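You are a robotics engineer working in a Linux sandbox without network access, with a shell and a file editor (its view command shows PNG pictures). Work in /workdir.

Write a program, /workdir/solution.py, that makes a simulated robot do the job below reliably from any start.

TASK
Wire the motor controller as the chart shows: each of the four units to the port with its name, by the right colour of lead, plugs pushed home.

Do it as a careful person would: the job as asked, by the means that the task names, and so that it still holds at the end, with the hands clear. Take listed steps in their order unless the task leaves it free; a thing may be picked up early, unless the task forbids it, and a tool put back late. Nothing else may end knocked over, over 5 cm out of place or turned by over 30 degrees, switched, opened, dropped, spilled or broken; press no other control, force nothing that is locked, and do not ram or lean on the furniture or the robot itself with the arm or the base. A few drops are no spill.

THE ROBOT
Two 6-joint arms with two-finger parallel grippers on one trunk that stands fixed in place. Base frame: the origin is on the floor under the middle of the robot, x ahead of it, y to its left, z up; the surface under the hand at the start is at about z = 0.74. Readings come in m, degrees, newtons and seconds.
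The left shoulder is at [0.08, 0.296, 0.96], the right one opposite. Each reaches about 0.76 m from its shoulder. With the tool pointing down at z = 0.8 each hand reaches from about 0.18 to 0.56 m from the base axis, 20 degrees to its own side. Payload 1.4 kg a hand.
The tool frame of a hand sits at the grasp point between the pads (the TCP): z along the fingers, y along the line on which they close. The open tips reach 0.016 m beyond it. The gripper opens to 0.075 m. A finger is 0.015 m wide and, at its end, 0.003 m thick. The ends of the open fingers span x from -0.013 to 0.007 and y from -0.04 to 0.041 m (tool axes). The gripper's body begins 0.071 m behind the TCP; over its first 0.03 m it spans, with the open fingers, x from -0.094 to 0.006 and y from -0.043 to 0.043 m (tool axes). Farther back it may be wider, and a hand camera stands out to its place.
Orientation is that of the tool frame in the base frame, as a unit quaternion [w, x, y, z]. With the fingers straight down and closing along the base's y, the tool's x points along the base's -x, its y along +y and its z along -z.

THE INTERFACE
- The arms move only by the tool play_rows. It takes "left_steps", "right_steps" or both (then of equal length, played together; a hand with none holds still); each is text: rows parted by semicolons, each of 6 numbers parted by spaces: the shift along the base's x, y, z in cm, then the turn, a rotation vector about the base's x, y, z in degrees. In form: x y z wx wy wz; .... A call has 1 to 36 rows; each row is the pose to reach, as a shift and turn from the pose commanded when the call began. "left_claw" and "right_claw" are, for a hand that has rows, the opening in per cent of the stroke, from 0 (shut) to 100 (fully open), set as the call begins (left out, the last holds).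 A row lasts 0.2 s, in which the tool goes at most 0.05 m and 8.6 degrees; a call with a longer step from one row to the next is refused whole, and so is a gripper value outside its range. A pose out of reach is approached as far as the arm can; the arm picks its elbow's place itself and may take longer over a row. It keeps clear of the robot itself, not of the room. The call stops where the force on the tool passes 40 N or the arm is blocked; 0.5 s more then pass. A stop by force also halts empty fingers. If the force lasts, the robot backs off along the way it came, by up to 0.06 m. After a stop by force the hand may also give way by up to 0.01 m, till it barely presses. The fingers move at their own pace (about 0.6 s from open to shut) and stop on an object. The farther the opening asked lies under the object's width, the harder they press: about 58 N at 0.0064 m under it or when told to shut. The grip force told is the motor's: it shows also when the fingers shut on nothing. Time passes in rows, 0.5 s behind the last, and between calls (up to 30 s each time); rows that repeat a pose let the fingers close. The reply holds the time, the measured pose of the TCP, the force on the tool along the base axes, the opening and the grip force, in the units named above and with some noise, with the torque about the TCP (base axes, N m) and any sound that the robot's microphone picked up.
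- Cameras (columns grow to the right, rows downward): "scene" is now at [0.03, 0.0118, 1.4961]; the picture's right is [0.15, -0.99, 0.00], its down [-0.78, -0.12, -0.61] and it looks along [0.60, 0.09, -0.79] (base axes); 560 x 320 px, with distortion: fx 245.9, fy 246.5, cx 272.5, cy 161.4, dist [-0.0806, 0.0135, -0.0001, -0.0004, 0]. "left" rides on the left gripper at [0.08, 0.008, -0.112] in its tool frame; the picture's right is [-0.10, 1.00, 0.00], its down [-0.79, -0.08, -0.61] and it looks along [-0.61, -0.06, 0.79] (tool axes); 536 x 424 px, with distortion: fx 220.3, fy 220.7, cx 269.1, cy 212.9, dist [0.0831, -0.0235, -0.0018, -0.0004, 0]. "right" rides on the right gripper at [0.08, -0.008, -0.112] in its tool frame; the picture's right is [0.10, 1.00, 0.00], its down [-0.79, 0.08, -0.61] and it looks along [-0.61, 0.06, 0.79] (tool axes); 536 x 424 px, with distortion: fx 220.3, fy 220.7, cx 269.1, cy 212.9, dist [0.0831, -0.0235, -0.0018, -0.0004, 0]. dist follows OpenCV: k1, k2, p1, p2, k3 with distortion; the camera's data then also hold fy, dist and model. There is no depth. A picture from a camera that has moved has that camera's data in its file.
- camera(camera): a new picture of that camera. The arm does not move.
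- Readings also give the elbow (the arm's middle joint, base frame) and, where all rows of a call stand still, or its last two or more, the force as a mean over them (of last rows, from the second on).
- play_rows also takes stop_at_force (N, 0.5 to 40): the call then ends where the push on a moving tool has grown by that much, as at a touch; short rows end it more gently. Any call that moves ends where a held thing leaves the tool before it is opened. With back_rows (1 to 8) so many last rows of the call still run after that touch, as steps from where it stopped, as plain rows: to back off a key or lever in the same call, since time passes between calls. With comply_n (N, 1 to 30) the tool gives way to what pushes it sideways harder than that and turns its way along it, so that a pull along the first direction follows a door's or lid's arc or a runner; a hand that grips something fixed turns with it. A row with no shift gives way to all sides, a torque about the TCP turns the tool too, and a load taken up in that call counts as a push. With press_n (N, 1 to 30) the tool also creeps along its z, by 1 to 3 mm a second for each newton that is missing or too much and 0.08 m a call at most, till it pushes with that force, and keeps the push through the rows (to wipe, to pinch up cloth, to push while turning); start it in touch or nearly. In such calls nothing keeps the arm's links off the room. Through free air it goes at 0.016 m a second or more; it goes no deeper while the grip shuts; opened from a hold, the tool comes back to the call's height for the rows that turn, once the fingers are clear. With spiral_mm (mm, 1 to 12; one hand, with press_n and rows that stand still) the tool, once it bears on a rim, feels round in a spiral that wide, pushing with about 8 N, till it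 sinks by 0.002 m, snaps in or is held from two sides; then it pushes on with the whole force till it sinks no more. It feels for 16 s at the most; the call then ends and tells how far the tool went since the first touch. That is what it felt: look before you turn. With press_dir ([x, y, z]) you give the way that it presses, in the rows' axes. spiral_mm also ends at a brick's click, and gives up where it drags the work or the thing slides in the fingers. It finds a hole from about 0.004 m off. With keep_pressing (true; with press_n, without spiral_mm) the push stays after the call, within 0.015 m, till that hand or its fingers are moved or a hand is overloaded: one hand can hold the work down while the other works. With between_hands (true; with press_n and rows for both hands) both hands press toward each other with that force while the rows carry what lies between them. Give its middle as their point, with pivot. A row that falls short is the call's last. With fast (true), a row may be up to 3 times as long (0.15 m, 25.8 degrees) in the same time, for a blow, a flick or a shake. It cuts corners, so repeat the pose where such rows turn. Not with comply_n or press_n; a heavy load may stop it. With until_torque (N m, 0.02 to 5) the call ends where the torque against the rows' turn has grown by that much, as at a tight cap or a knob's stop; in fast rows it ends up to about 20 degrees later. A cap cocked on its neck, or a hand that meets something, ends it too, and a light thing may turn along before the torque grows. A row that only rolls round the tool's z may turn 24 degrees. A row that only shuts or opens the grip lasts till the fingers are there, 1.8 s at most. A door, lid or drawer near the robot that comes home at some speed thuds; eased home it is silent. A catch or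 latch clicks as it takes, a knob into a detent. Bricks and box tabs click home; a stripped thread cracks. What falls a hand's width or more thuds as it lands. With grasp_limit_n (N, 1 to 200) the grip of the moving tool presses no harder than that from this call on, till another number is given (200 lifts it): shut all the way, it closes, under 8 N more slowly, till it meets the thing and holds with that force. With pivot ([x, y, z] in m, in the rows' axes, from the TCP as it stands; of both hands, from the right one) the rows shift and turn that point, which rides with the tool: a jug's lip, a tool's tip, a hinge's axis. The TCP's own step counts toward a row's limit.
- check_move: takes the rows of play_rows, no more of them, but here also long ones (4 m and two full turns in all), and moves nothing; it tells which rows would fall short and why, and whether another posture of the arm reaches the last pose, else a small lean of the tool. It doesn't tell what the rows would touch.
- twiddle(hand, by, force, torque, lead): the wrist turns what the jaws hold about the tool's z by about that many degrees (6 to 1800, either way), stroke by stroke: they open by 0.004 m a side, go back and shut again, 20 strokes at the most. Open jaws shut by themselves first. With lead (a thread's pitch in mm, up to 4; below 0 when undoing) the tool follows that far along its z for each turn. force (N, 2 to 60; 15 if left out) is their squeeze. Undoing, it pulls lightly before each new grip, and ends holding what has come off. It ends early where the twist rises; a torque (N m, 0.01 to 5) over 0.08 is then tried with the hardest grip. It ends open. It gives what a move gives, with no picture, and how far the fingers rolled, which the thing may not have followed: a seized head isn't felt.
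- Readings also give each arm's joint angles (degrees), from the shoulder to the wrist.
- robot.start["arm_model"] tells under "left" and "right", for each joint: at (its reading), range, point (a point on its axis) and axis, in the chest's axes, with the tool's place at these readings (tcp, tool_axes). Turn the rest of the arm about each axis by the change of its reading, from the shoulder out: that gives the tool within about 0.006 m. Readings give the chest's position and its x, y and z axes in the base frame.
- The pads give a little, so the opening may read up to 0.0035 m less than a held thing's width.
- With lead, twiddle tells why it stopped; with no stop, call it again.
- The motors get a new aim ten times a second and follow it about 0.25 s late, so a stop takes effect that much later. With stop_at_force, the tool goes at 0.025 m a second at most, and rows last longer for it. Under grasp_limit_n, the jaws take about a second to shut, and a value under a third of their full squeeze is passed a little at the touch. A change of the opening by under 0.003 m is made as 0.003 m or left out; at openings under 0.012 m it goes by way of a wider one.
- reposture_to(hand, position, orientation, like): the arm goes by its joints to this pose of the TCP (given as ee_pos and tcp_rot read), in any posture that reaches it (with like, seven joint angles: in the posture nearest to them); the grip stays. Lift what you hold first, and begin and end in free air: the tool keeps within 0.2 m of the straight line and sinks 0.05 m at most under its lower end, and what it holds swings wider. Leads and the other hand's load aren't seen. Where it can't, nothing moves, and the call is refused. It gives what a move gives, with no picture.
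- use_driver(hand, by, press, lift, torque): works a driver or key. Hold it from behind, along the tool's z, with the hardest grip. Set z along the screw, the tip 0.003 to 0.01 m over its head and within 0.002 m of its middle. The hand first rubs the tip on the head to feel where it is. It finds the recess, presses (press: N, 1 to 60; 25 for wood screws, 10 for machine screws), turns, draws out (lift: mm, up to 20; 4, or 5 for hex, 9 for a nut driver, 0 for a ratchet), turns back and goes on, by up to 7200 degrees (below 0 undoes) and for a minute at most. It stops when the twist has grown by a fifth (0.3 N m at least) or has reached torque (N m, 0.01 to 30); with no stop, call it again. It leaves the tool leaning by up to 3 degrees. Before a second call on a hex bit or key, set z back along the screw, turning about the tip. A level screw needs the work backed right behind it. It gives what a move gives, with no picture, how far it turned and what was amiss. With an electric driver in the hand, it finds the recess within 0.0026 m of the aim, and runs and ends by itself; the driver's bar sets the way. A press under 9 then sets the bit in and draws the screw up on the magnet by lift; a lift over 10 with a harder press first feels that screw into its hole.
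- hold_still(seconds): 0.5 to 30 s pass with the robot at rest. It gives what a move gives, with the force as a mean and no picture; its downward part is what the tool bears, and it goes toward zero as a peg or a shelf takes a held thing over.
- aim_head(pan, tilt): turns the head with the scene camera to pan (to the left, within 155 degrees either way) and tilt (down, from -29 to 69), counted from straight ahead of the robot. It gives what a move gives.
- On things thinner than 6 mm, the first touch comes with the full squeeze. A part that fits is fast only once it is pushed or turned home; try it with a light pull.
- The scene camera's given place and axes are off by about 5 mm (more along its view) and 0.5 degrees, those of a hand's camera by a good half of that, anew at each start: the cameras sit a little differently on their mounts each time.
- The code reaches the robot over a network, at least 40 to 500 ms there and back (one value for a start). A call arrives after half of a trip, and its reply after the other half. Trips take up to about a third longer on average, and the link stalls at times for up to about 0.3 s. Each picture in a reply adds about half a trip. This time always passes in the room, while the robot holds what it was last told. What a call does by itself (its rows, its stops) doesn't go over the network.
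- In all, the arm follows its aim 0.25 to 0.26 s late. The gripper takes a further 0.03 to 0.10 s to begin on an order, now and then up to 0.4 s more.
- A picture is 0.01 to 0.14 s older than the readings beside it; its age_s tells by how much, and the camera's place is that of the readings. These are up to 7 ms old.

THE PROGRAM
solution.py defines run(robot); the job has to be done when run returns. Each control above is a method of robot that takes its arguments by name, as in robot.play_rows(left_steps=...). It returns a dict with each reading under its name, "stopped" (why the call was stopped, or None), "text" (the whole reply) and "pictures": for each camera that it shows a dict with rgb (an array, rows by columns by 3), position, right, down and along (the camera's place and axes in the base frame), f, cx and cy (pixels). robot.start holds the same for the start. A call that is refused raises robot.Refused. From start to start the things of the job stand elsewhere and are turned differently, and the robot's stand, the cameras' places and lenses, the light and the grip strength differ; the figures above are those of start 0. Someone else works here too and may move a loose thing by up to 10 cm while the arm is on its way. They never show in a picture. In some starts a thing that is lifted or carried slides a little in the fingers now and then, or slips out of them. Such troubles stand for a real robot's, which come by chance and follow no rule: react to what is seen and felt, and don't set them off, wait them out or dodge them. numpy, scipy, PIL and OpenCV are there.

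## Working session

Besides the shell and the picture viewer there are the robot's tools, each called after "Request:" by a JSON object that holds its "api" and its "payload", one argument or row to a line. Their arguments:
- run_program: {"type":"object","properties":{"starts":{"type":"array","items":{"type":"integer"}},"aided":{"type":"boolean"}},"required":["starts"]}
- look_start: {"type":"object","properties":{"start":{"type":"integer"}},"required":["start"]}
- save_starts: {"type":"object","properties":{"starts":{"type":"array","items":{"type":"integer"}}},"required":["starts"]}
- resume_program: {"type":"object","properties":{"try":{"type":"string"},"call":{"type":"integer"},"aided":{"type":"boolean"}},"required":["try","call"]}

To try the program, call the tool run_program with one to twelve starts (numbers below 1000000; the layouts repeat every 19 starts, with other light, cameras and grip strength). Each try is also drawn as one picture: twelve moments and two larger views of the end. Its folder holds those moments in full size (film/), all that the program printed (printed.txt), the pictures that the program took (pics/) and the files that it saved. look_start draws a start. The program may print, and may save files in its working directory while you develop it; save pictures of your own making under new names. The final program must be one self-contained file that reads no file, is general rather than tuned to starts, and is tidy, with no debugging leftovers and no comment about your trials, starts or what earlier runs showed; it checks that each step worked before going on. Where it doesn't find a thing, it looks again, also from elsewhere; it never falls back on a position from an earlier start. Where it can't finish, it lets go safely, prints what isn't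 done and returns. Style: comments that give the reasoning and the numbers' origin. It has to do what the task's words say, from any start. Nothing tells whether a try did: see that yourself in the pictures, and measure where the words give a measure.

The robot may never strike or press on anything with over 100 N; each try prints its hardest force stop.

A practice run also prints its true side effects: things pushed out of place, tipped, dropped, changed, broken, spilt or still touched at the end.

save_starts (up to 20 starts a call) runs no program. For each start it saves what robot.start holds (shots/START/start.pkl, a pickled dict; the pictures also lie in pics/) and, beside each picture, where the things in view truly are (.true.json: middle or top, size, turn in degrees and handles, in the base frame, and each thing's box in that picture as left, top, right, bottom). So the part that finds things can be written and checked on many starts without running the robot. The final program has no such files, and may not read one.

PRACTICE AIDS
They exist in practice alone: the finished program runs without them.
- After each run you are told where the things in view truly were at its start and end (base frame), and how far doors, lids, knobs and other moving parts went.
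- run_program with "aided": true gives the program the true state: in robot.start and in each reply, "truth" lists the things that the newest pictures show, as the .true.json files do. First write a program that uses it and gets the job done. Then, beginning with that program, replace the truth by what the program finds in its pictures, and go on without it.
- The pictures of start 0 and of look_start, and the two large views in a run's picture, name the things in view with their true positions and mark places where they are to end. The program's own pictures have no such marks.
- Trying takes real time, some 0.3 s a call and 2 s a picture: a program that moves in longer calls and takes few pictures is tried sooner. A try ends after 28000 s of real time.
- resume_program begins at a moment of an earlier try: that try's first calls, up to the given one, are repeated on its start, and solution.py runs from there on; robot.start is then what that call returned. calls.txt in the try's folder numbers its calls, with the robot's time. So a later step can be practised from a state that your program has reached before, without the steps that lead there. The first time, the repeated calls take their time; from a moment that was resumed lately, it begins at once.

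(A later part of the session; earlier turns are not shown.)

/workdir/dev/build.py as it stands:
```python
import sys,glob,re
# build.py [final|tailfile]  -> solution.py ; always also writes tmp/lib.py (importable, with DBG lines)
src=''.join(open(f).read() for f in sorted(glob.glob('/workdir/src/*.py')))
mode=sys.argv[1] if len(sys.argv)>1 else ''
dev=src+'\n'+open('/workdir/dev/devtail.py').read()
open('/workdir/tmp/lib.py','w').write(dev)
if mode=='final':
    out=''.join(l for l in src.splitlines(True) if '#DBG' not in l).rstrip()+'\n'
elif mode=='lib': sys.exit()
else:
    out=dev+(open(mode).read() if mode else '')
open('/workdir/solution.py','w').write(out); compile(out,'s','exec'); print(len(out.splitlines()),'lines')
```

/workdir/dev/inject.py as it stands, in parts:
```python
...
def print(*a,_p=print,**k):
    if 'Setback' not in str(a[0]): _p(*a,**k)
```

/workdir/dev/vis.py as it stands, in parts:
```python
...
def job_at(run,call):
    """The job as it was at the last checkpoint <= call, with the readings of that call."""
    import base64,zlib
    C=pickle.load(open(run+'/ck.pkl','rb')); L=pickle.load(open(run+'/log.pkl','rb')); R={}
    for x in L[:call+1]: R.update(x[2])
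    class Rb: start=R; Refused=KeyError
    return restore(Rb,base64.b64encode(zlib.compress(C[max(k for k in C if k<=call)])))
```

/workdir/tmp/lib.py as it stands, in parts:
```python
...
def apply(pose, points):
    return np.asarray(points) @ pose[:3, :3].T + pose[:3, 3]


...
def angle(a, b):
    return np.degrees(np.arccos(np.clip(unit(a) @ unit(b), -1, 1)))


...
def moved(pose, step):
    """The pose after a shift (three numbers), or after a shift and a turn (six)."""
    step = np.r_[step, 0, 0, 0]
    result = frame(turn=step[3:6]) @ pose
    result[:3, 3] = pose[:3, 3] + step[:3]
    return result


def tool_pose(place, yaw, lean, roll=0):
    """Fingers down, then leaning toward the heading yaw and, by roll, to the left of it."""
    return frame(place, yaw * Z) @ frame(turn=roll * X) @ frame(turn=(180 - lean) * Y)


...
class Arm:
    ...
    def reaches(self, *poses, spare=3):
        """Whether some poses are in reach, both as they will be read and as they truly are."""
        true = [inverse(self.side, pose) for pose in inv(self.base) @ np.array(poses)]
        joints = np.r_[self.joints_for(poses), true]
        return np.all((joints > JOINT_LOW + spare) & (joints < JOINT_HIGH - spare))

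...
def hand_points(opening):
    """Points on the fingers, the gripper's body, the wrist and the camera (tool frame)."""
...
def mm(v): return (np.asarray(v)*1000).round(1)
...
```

View /workdir/runs/030_start100/film.png

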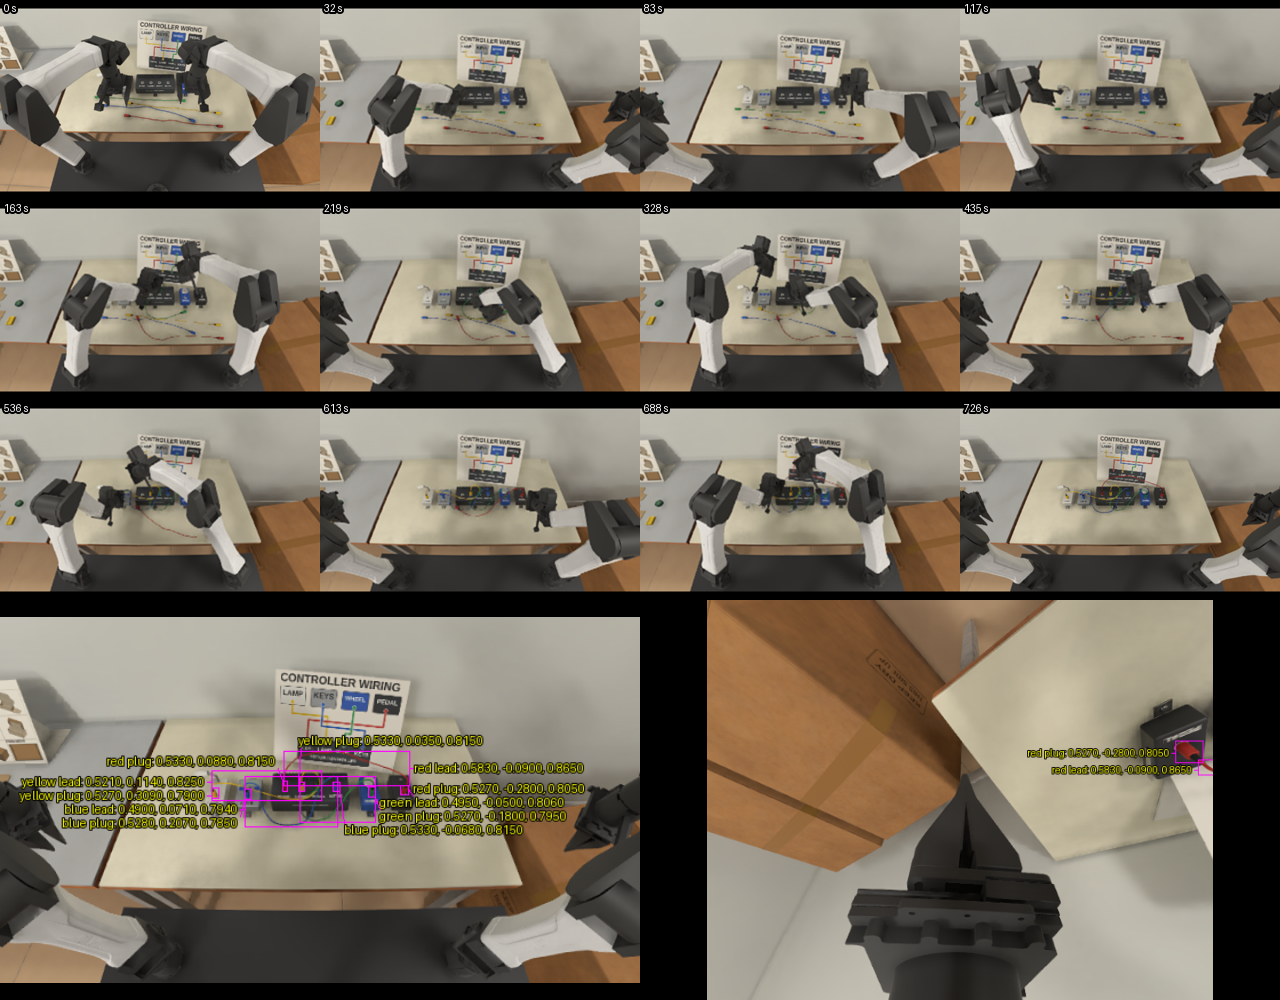

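Request:
{"api": "run_program", "payload": {
  "starts": [102,103,104,105,106,107,108,109,110,111]
}}

```text
start 102: the program ran to its end; ended at 846 s after 387 calls; force stops 0; side effects: none; picture: runs/031_start102/film.png
truly, at the start (base frame, m): yellow lead middle [0.396, -0.068, 0.744]; yellow plug middle [0.447, 0.19, 0.747], turned -15.0 degrees; yellow plug middle [0.376, -0.331, 0.747], turned 170.0 degrees; red lead middle [0.287, 0.035, 0.743]; red plug middle [0.29, 0.299, 0.747], turned 36.0 degrees; red plug middle [0.286, -0.23, 0.747], turned 168.0 degrees; blue lead middle [0.388, 0.097, 0.744]; blue plug middle [0.398, 0.354, 0.747], turned -177.0 degrees; blue plug middle [0.269, -0.121, 0.747], turned -51.0 degrees; green lead middle [0.426, -0.009, 0.743]; green plug middle [0.423, 0.255, 0.747], turned 9.0 degrees; green plug middle [0.429, -0.274, 0.747], turned 9.0 degrees
truly, at the end (base frame, m): yellow lead middle [0.501, 0.129, 0.803]; yellow plug middle [0.527, 0.309, 0.79], turned 88.0 degrees; yellow plug middle [0.533, 0.036, 0.817], turned -151.0 degrees; red lead middle [0.579, -0.108, 0.874]; red plug middle [0.533, 0.088, 0.815], turned -24.0 degrees; red plug middle [0.527, -0.28, 0.805], turned 173.0 degrees; blue lead middle [0.498, 0.071, 0.804]; blue plug middle [0.527, 0.207, 0.785], turned -14.0 degrees; blue plug middle [0.533, -0.068, 0.815], turned -153.0 degrees; green lead middle [0.499, -0.034, 0.807]; green plug middle [0.533, -0.016, 0.816], turned -35.0 degrees; green plug middle [0.527, -0.18, 0.795], turned -76.0 degrees
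All eight plugs are home.

start 103: the program ran to its end; ended at 753 s after 360 calls; force stops 0; side effects: none; picture: runs/031_start103/film.png
truly, at the start (base frame, m): yellow lead middle [0.399, -0.007, 0.743]; yellow plug middle [0.399, 0.258, 0.747], turned 172.0 degrees; yellow plug middle [0.4, -0.272, 0.747], turned 8.0 degrees; red lead middle [0.307, -0.066, 0.743]; red plug middle [0.283, 0.197, 0.747], turned 177.0 degrees; red plug middle [0.333, -0.33, 0.747], turned 14.0 degrees; blue lead middle [0.341, 0.112, 0.743]; blue plug middle [0.319, 0.376, 0.747], turned 13.0 degrees; blue plug middle [0.363, -0.152, 0.747], turned 177.0 degrees; green lead middle [0.428, 0.089, 0.743]; green plug middle [0.424, 0.353, 0.747], turned 9.0 degrees; green plug middle [0.432, -0.176, 0.747], turned 9.0 degrees
truly, at the end (base frame, m): yellow lead middle [0.598, 0.166, 0.836]; yellow plug middle [0.528, 0.31, 0.79], turned -80.0 degrees; yellow plug middle [0.533, 0.036, 0.815], turned -153.0 degrees; red lead middle [0.575, -0.108, 0.886]; red plug middle [0.533, 0.088, 0.815], turned -26.0 degrees; red plug middle [0.527, -0.28, 0.805], turned 152.0 degrees; blue lead middle [0.495, 0.063, 0.818]; blue plug middle [0.527, 0.207, 0.785], turned -11.0 degrees; blue plug middle [0.533, -0.068, 0.815], turned 130.0 degrees; green lead middle [0.549, -0.036, 0.84]; green plug middle [0.533, -0.016, 0.816], turned -33.0 degrees; green plug middle [0.527, -0.18, 0.795], turned 121.0 degrees
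All eight plugs are home.

start 104: the program ran to its end; ended at 738 s after 391 calls; force stops 0; side effects: none; picture: runs/031_start104/film.png
truly, at the start (base frame, m): yellow lead middle [0.413, -0.116, 0.743]; yellow plug middle [0.396, 0.148, 0.747], turned 176.0 degrees; yellow plug middle [0.431, -0.381, 0.747], turned 12.0 degrees; red lead middle [0.348, -0.086, 0.743]; red plug middle [0.324, 0.178, 0.747], turned 179.0 degrees; red plug middle [0.363, -0.35, 0.747], turned 11.0 degrees; blue lead middle [0.358, 0.056, 0.743]; blue plug middle [0.334, 0.32, 0.747], turned 13.0 degrees; blue plug middle [0.382, -0.208, 0.747], turned 177.0 degrees; green lead middle [0.459, 0.142, 0.743]; green plug middle [0.45, 0.406, 0.747], turned 10.0 degrees; green plug middle [0.469, -0.123, 0.747], turned 10.0 degrees
truly, at the end (base frame, m): yellow lead middle [0.533, 0.118, 0.83]; yellow plug middle [0.527, 0.309, 0.79], turned 64.0 degrees; yellow plug middle [0.533, 0.036, 0.815], turned -153.0 degrees; red lead middle [0.58, -0.108, 0.877]; red plug middle [0.533, 0.088, 0.815], turned -23.0 degrees; red plug middle [0.527, -0.28, 0.805], turned 151.0 degrees; blue lead middle [0.501, 0.071, 0.798]; blue plug middle [0.527, 0.207, 0.785], turned 19.0 degrees; blue plug middle [0.533, -0.068, 0.815], turned -156.0 degrees; green lead middle [0.521, 0.065, 0.795]; green plug middle [0.534, -0.016, 0.815], turned -34.0 degrees; green plug middle [0.48, -0.067, 0.747], turned -169.0 degrees
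Setback: no loose green plug in sight.
Setback: no loose green plug in sight.
Setback: no loose green plug in sight.
Setback: no loose green plug in sight.
Setback: no loose green plug in sight.
Setback: no loose green plug in sight.
Setback: no loose green plug in sight.
Setback: no loose green plug in sight.
Setback: no loose green plug in sight.
Setback: no loose green plug in sight.
Setback: no loose green plug in sight.
Setback: no loose green plug in sight.
Not plugged in: WHEEL unit

start 105: the program ran to its end; ended at 755 s after 389 calls; force stops 0; side effects: none; picture: runs/031_start105/film.png
truly, at the start (base frame, m): yellow lead middle [0.428, -0.15, 0.743]; yellow plug middle [0.496, 0.095, 0.747], turned -50.0 degrees; yellow plug middle [0.425, -0.413, 0.747], turned 173.0 degrees; red lead middle [0.343, -0.172, 0.743]; red plug middle [0.321, 0.092, 0.747], turned 20.0 degrees; red plug middle [0.369, -0.436, 0.747], turned 176.0 degrees; blue lead middle [0.401, 0.078, 0.743]; blue plug middle [0.437, 0.34, 0.747], turned 36.0 degrees; blue plug middle [0.379, -0.185, 0.747], turned 41.0 degrees; green lead middle [0.424, -0.03, 0.746]; green plug middle [0.373, 0.215, 0.747], turned 23.0 degrees; green plug middle [0.321, -0.24, 0.748], turned 119.0 degrees
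truly, at the end (base frame, m): yellow lead middle [0.504, 0.083, 0.807]; yellow plug middle [0.527, 0.259, 0.79], turned -94.0 degrees; yellow plug middle [0.533, -0.014, 0.815], turned -150.0 degrees; red lead middle [0.574, -0.133, 0.845]; red plug middle [0.533, 0.038, 0.815], turned 109.0 degrees; red plug middle [0.527, -0.33, 0.805], turned 178.0 degrees; blue lead middle [0.527, 0.021, 0.836]; blue plug middle [0.527, 0.157, 0.786], turned -14.0 degrees; blue plug middle [0.533, -0.118, 0.815], turned 171.0 degrees; green lead middle [0.48, -0.102, 0.8]; green plug middle [0.533, -0.066, 0.816], turned 55.0 degrees; green plug middle [0.527, -0.23, 0.795], turned -49.0 degrees
All eight plugs are home.

start 106: the program ran to its end; ended at 651 s after 372 calls; force stops 0; side effects: none; picture: runs/031_start106/film.png
truly, at the start (base frame, m): yellow lead middle [0.392, -0.048, 0.744]; yellow plug middle [0.382, 0.21, 0.747], turned -10.0 degrees; yellow plug middle [0.424, -0.309, 0.747], turned 176.0 degrees; red lead middle [0.327, -0.052, 0.743]; red plug middle [0.276, 0.208, 0.747], turned -179.0 degrees; red plug middle [0.378, -0.311, 0.747], turned 19.0 degrees; blue lead middle [0.4, 0.109, 0.744]; blue plug middle [0.454, 0.352, 0.747], turned 17.0 degrees; blue plug middle [0.361, -0.131, 0.747], turned -163.0 degrees; green lead middle [0.377, 0.03, 0.744]; green plug middle [0.409, 0.29, 0.747], turned 168.0 degrees; green plug middle [0.384, -0.232, 0.747], turned 10.0 degrees
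truly, at the end (base frame, m): yellow lead middle [0.589, 0.154, 0.816]; yellow plug middle [0.527, 0.31, 0.79], turned -89.0 degrees; yellow plug middle [0.533, 0.036, 0.815], turned -154.0 degrees; red lead middle [0.577, -0.109, 0.877]; red plug middle [0.533, 0.088, 0.815], turned -23.0 degrees; red plug middle [0.527, -0.28, 0.805], turned 125.0 degrees; blue lead middle [0.496, 0.056, 0.807]; blue plug middle [0.527, 0.207, 0.785], turned -18.0 degrees; blue plug middle [0.534, -0.068, 0.816], turned -156.0 degrees; green lead middle [0.485, -0.056, 0.798]; green plug middle [0.533, -0.016, 0.815], turned -33.0 degrees; green plug middle [0.527, -0.18, 0.795], turned -173.0 degrees
All eight plugs are home.

start 107: the program ran to its end; ended at 656 s after 359 calls; force stops 0; side effects: none; picture: runs/031_start107/film.png
truly, at the start (base frame, m): yellow lead middle [0.405, 0.047, 0.743]; yellow plug middle [0.4, 0.312, 0.747], turned 173.0 degrees; yellow plug middle [0.409, -0.217, 0.747], turned 9.0 degrees; red lead middle [0.299, -0.016, 0.743]; red plug middle [0.313, 0.249, 0.747], turned 169.0 degrees; red plug middle [0.286, -0.28, 0.747], turned 5.0 degrees; blue lead middle [0.351, 0.032, 0.743]; blue plug middle [0.356, 0.297, 0.747], turned 7.0 degrees; blue plug middle [0.347, -0.233, 0.747], turned 171.0 degrees; green lead middle [0.441, 0.04, 0.743]; green plug middle [0.441, 0.305, 0.747], turned 8.0 degrees; green plug middle [0.441, -0.225, 0.747], turned 8.0 degrees
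truly, at the end (base frame, m): yellow lead middle [0.603, 0.179, 0.88]; yellow plug middle [0.528, 0.31, 0.79], turned -30.0 degrees; yellow plug middle [0.533, 0.036, 0.815], turned -152.0 degrees; red lead middle [0.57, -0.111, 0.889]; red plug middle [0.533, 0.088, 0.815], turned -24.0 degrees; red plug middle [0.527, -0.28, 0.805], turned 151.0 degrees; blue lead middle [0.506, 0.076, 0.8]; blue plug middle [0.527, 0.207, 0.785], turned 19.0 degrees; blue plug middle [0.533, -0.068, 0.815], turned -154.0 degrees; green lead middle [0.551, -0.044, 0.839]; green plug middle [0.533, -0.016, 0.815], turned -40.0 degrees; green plug middle [0.527, -0.18, 0.795], turned 16.0 degrees
All eight plugs are home.

start 108: the program ran to its end; ended at 827 s after 455 calls; force stops 0; side effects: none; picture: runs/031_start108/film.png
truly, at the start (base frame, m): yellow lead middle [0.409, 0.153, 0.743]; yellow plug middle [0.402, 0.415, 0.747], turned 5.0 degrees; yellow plug middle [0.395, -0.107, 0.747], turned 176.0 degrees; red lead middle [0.318, 0.041, 0.743]; red plug middle [0.334, 0.306, 0.747], turned 168.0 degrees; red plug middle [0.303, -0.223, 0.747], turned 5.0 degrees; blue lead middle [0.417, -0.028, 0.744]; blue plug middle [0.369, 0.232, 0.747], turned -180.0 degrees; blue plug middle [0.46, -0.288, 0.747], turned 17.0 degrees; green lead middle [0.447, 0.12, 0.744]; green plug middle [0.433, 0.384, 0.747], turned 9.0 degrees; green plug middle [0.48, -0.141, 0.753], turned -90.0 degrees
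truly, at the end (base frame, m): yellow lead middle [0.496, 0.21, 0.796]; yellow plug middle [0.527, 0.36, 0.79], turned 6.0 degrees; yellow plug middle [0.533, 0.086, 0.815], turned -149.0 degrees; red lead middle [0.546, -0.064, 0.882]; red plug middle [0.533, 0.138, 0.815], turned -18.0 degrees; red plug middle [0.528, -0.23, 0.805], turned 129.0 degrees; blue lead middle [0.562, 0.147, 0.841]; blue plug middle [0.527, 0.257, 0.785], turned 86.0 degrees; blue plug middle [0.533, -0.018, 0.815], turned -144.0 degrees; green lead middle [0.543, 0.014, 0.841]; green plug middle [0.533, 0.034, 0.815], turned -26.0 degrees; green plug middle [0.527, -0.13, 0.795], turned 110.0 degrees
Setback: the blue plug is not where the fingers took it.
All eight plugs are home.

start 109: the program ran to its end; ended at 602 s after 359 calls; force stops 0; side effects: none; picture: runs/031_start109/film.png
truly, at the start (base frame, m): yellow lead middle [0.402, -0.027, 0.743]; yellow plug middle [0.397, 0.238, 0.747], turned 173.0 degrees; yellow plug middle [0.407, -0.292, 0.747], turned 9.0 degrees; red lead middle [0.288, 0.023, 0.743]; red plug middle [0.285, 0.287, 0.747], turned 172.0 degrees; red plug middle [0.293, -0.242, 0.747], turned 9.0 degrees; blue lead middle [0.333, 0.14, 0.743]; blue plug middle [0.313, 0.404, 0.747], turned 13.0 degrees; blue plug middle [0.355, -0.124, 0.747], turned 176.0 degrees; green lead middle [0.426, 0.071, 0.743]; green plug middle [0.435, 0.336, 0.747], turned 6.0 degrees; green plug middle [0.417, -0.194, 0.747], turned 6.0 degrees
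truly, at the end (base frame, m): yellow lead middle [0.535, 0.181, 0.831]; yellow plug middle [0.528, 0.36, 0.79], turned -143.0 degrees; yellow plug middle [0.533, 0.086, 0.815], turned -148.0 degrees; red lead middle [0.569, -0.06, 0.892]; red plug middle [0.533, 0.138, 0.815], turned -19.0 degrees; red plug middle [0.527, -0.23, 0.805], turned 158.0 degrees; blue lead middle [0.521, 0.093, 0.834]; blue plug middle [0.527, 0.257, 0.785], turned -6.0 degrees; blue plug middle [0.533, -0.018, 0.815], turned 122.0 degrees; green lead middle [0.611, -0.03, 0.859]; green plug middle [0.533, 0.034, 0.815], turned -20.0 degrees; green plug middle [0.527, -0.13, 0.795], turned -78.0 degrees
All eight plugs are home.

start 110: the program ran to its end; ended at 716 s after 371 calls; force stops 0; side effects: none; picture: runs/031_start110/film.png
truly, at the start (base frame, m): yellow lead middle [0.388, -0.107, 0.743]; yellow plug middle [0.41, 0.157, 0.747], turned 7.0 degrees; yellow plug middle [0.368, -0.371, 0.747], turned 4.0 degrees; red lead middle [0.299, -0.082, 0.743]; red plug middle [0.29, 0.183, 0.747], turned 174.0 degrees; red plug middle [0.309, -0.346, 0.747], turned 10.0 degrees; blue lead middle [0.357, 0.012, 0.743]; blue plug middle [0.349, 0.276, 0.747], turned 10.0 degrees; blue plug middle [0.365, -0.253, 0.747], turned 174.0 degrees; green lead middle [0.41, 0.011, 0.743]; green plug middle [0.391, 0.275, 0.747], turned 12.0 degrees; green plug middle [0.428, -0.253, 0.747], turned 12.0 degrees
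truly, at the end (base frame, m): yellow lead middle [0.527, 0.079, 0.833]; yellow plug middle [0.527, 0.26, 0.79], turned -4.0 degrees; yellow plug middle [0.533, -0.014, 0.815], turned -150.0 degrees; red lead middle [0.55, -0.163, 0.873]; red plug middle [0.533, 0.038, 0.815], turned -30.0 degrees; red plug middle [0.527, -0.33, 0.805], turned 167.0 degrees; blue lead middle [0.499, 0.006, 0.814]; blue plug middle [0.527, 0.157, 0.785], turned -16.0 degrees; blue plug middle [0.533, -0.118, 0.815], turned 140.0 degrees; green lead middle [0.541, -0.095, 0.834]; green plug middle [0.533, -0.066, 0.815], turned -37.0 degrees; green plug middle [0.527, -0.23, 0.796], turned -54.0 degrees
All eight plugs are home.

start 111: the program ran to its end; ended at 798 s after 379 calls; force stops 0; side effects: none; picture: runs/031_start111/film.png
truly, at the start (base frame, m): yellow lead middle [0.403, -0.094, 0.744]; yellow plug middle [0.493, 0.147, 0.747], turned 137.0 degrees; yellow plug middle [0.37, -0.355, 0.747], turned 3.0 degrees; red lead middle [0.328, 0.109, 0.744]; red plug middle [0.321, 0.374, 0.747], turned 8.0 degrees; red plug middle [0.372, -0.15, 0.747], turned -168.0 degrees; blue lead middle [0.335, -0.041, 0.743]; blue plug middle [0.376, 0.221, 0.747], turned 0.0 degrees; blue plug middle [0.295, -0.303, 0.747], turned 161.0 degrees; green lead middle [0.413, 0.064, 0.743]; green plug middle [0.409, 0.329, 0.747], turned 9.0 degrees; green plug middle [0.416, -0.2, 0.747], turned 9.0 degrees
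truly, at the end (base frame, m): yellow lead middle [0.529, 0.123, 0.832]; yellow plug middle [0.527, 0.31, 0.79], turned 1.0 degrees; yellow plug middle [0.533, 0.036, 0.815], turned -153.0 degrees; red lead middle [0.53, -0.083, 0.861]; red plug middle [0.533, 0.088, 0.815], turned -26.0 degrees; red plug middle [0.528, -0.28, 0.806], turned -85.0 degrees; blue lead middle [0.491, 0.06, 0.8]; blue plug middle [0.527, 0.207, 0.785], turned -12.0 degrees; blue plug middle [0.533, -0.068, 0.815], turned -158.0 degrees; green lead middle [0.501, -0.047, 0.809]; green plug middle [0.533, -0.016, 0.815], turned -33.0 degrees; green plug middle [0.527, -0.18, 0.795], turned 45.0 degrees
All eight plugs are home.
```

```bash
cd /workdir && ls runs/031_start104 runs/031_start104/pics | head -30; ls runs/031_start104/pics | grep scene | grep png | tr '\n' ' '; echo; head -5 runs/031_start104/calls.txt; cat dev/show.py dev/multi.py | head -60
```

```text
runs/031_start104:
calls.txt
film
film.png
pics
printed.txt
solution.py

runs/031_start104/pics:
000_left.json
000_left.png
000_right.json
000_right.png
000_scene.json
000_scene.png
005_scene.json
005_scene.png
007_left.json
007_left.png
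010_left.json
010_left.png
012_left.json
012_left.png
015_left.json
015_left.png
018_left.json
018_left.png
023_left.json
023_left.png
026_left.json
000_scene.png 005_scene.png 075_scene.png 126_scene.png 128_scene.png 130_scene.png 132_scene.png 134_scene.png 136_scene.png 138_scene.png 140_scene.png 142_scene.png 144_scene.png 146_scene.png 148_scene.png 150_scene.png 195_scene.png 235_scene.png 275_scene.png 309_scene.png 348_scene.png 386_scene.png 388_scene.png 390_scene.png 392_scene.png 394_scene.png 396_scene.png 398_scene.png 400_scene.png 402_scene.png 404_scene.png 406_scene.png 408_scene.png 410_scene.png 412_scene.png 414_scene.png 416_scene.png 418_scene.png 420_scene.png 422_scene.png 424_scene.png 426_scene.png 428_scene.png 430_scene.png 432_scene.png 434_scene.png 
1 3.2 s play_rows
2 5.4 s play_rows
3 6.8 s aim_head
4 7.1 s camera
5 11.2 s play_rows
# show.py RUN scale calls...
from vis import *
run=glob.glob('/workdir/runs/'+sys.argv[1])[0]; k=float(sys.argv[2]); ims=[]
for c in sys.argv[3:]:
    c=min(picmap(run),key=lambda x:abs(x-int(c)+.1)); im=cv2.imread(picfile(run,c))
    if im.shape[1]==560: im=cv2.resize(im[50:262,130:398],(536,424),interpolation=cv2.INTER_CUBIC)
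    im=cv2.resize(im,None,fx=k,fy=k,interpolation=cv2.INTER_AREA); cv2.putText(im,str(c),(2,12),0,.45,(0,255,255)); ims.append(im)
sheet(ims,min(len(ims),int(3.1/k)),'/workdir/tmp/b.png')
# multi.py PREFIX scale start:call ... : full pictures from several runs
from vis import *
k=float(sys.argv[2]); ims=[]
for a in sys.argv[3:]:
    r,c=a.split(':'); run=glob.glob('/workdir/runs/%s*_start%s'%(sys.argv[1],r))[0]
    c=max(x for x in picmap(run) if x<=int(c)); im=cv2.imread(picfile(run,c))
    if im.shape[1]==560: im=cv2.resize(im[50:262,130:398],(536,424),interpolation=cv2.INTER_CUBIC)
    im=cv2.resize(im[:300],None,fx=k,fy=k,interpolation=cv2.INTER_AREA); cv2.putText(im,'%s:%d'%(r,c),(2,12),0,.45,(0,255,255)); ims.append(im)
sheet(ims,min(len(ims),int(3.1/k)),'/workdir/tmp/b.png')
```

View /workdir/runs/031_start104/film.png

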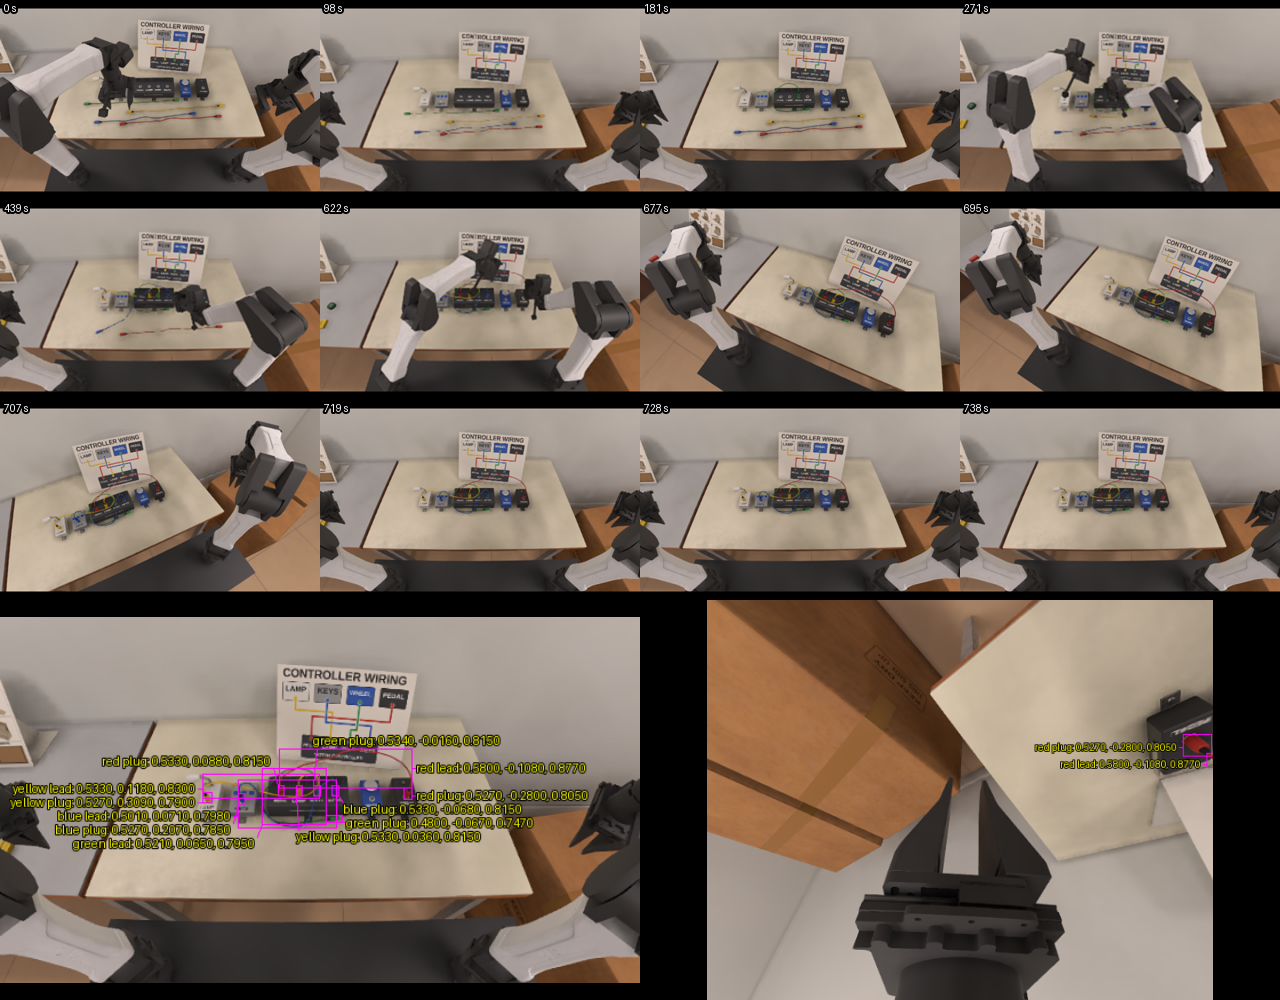

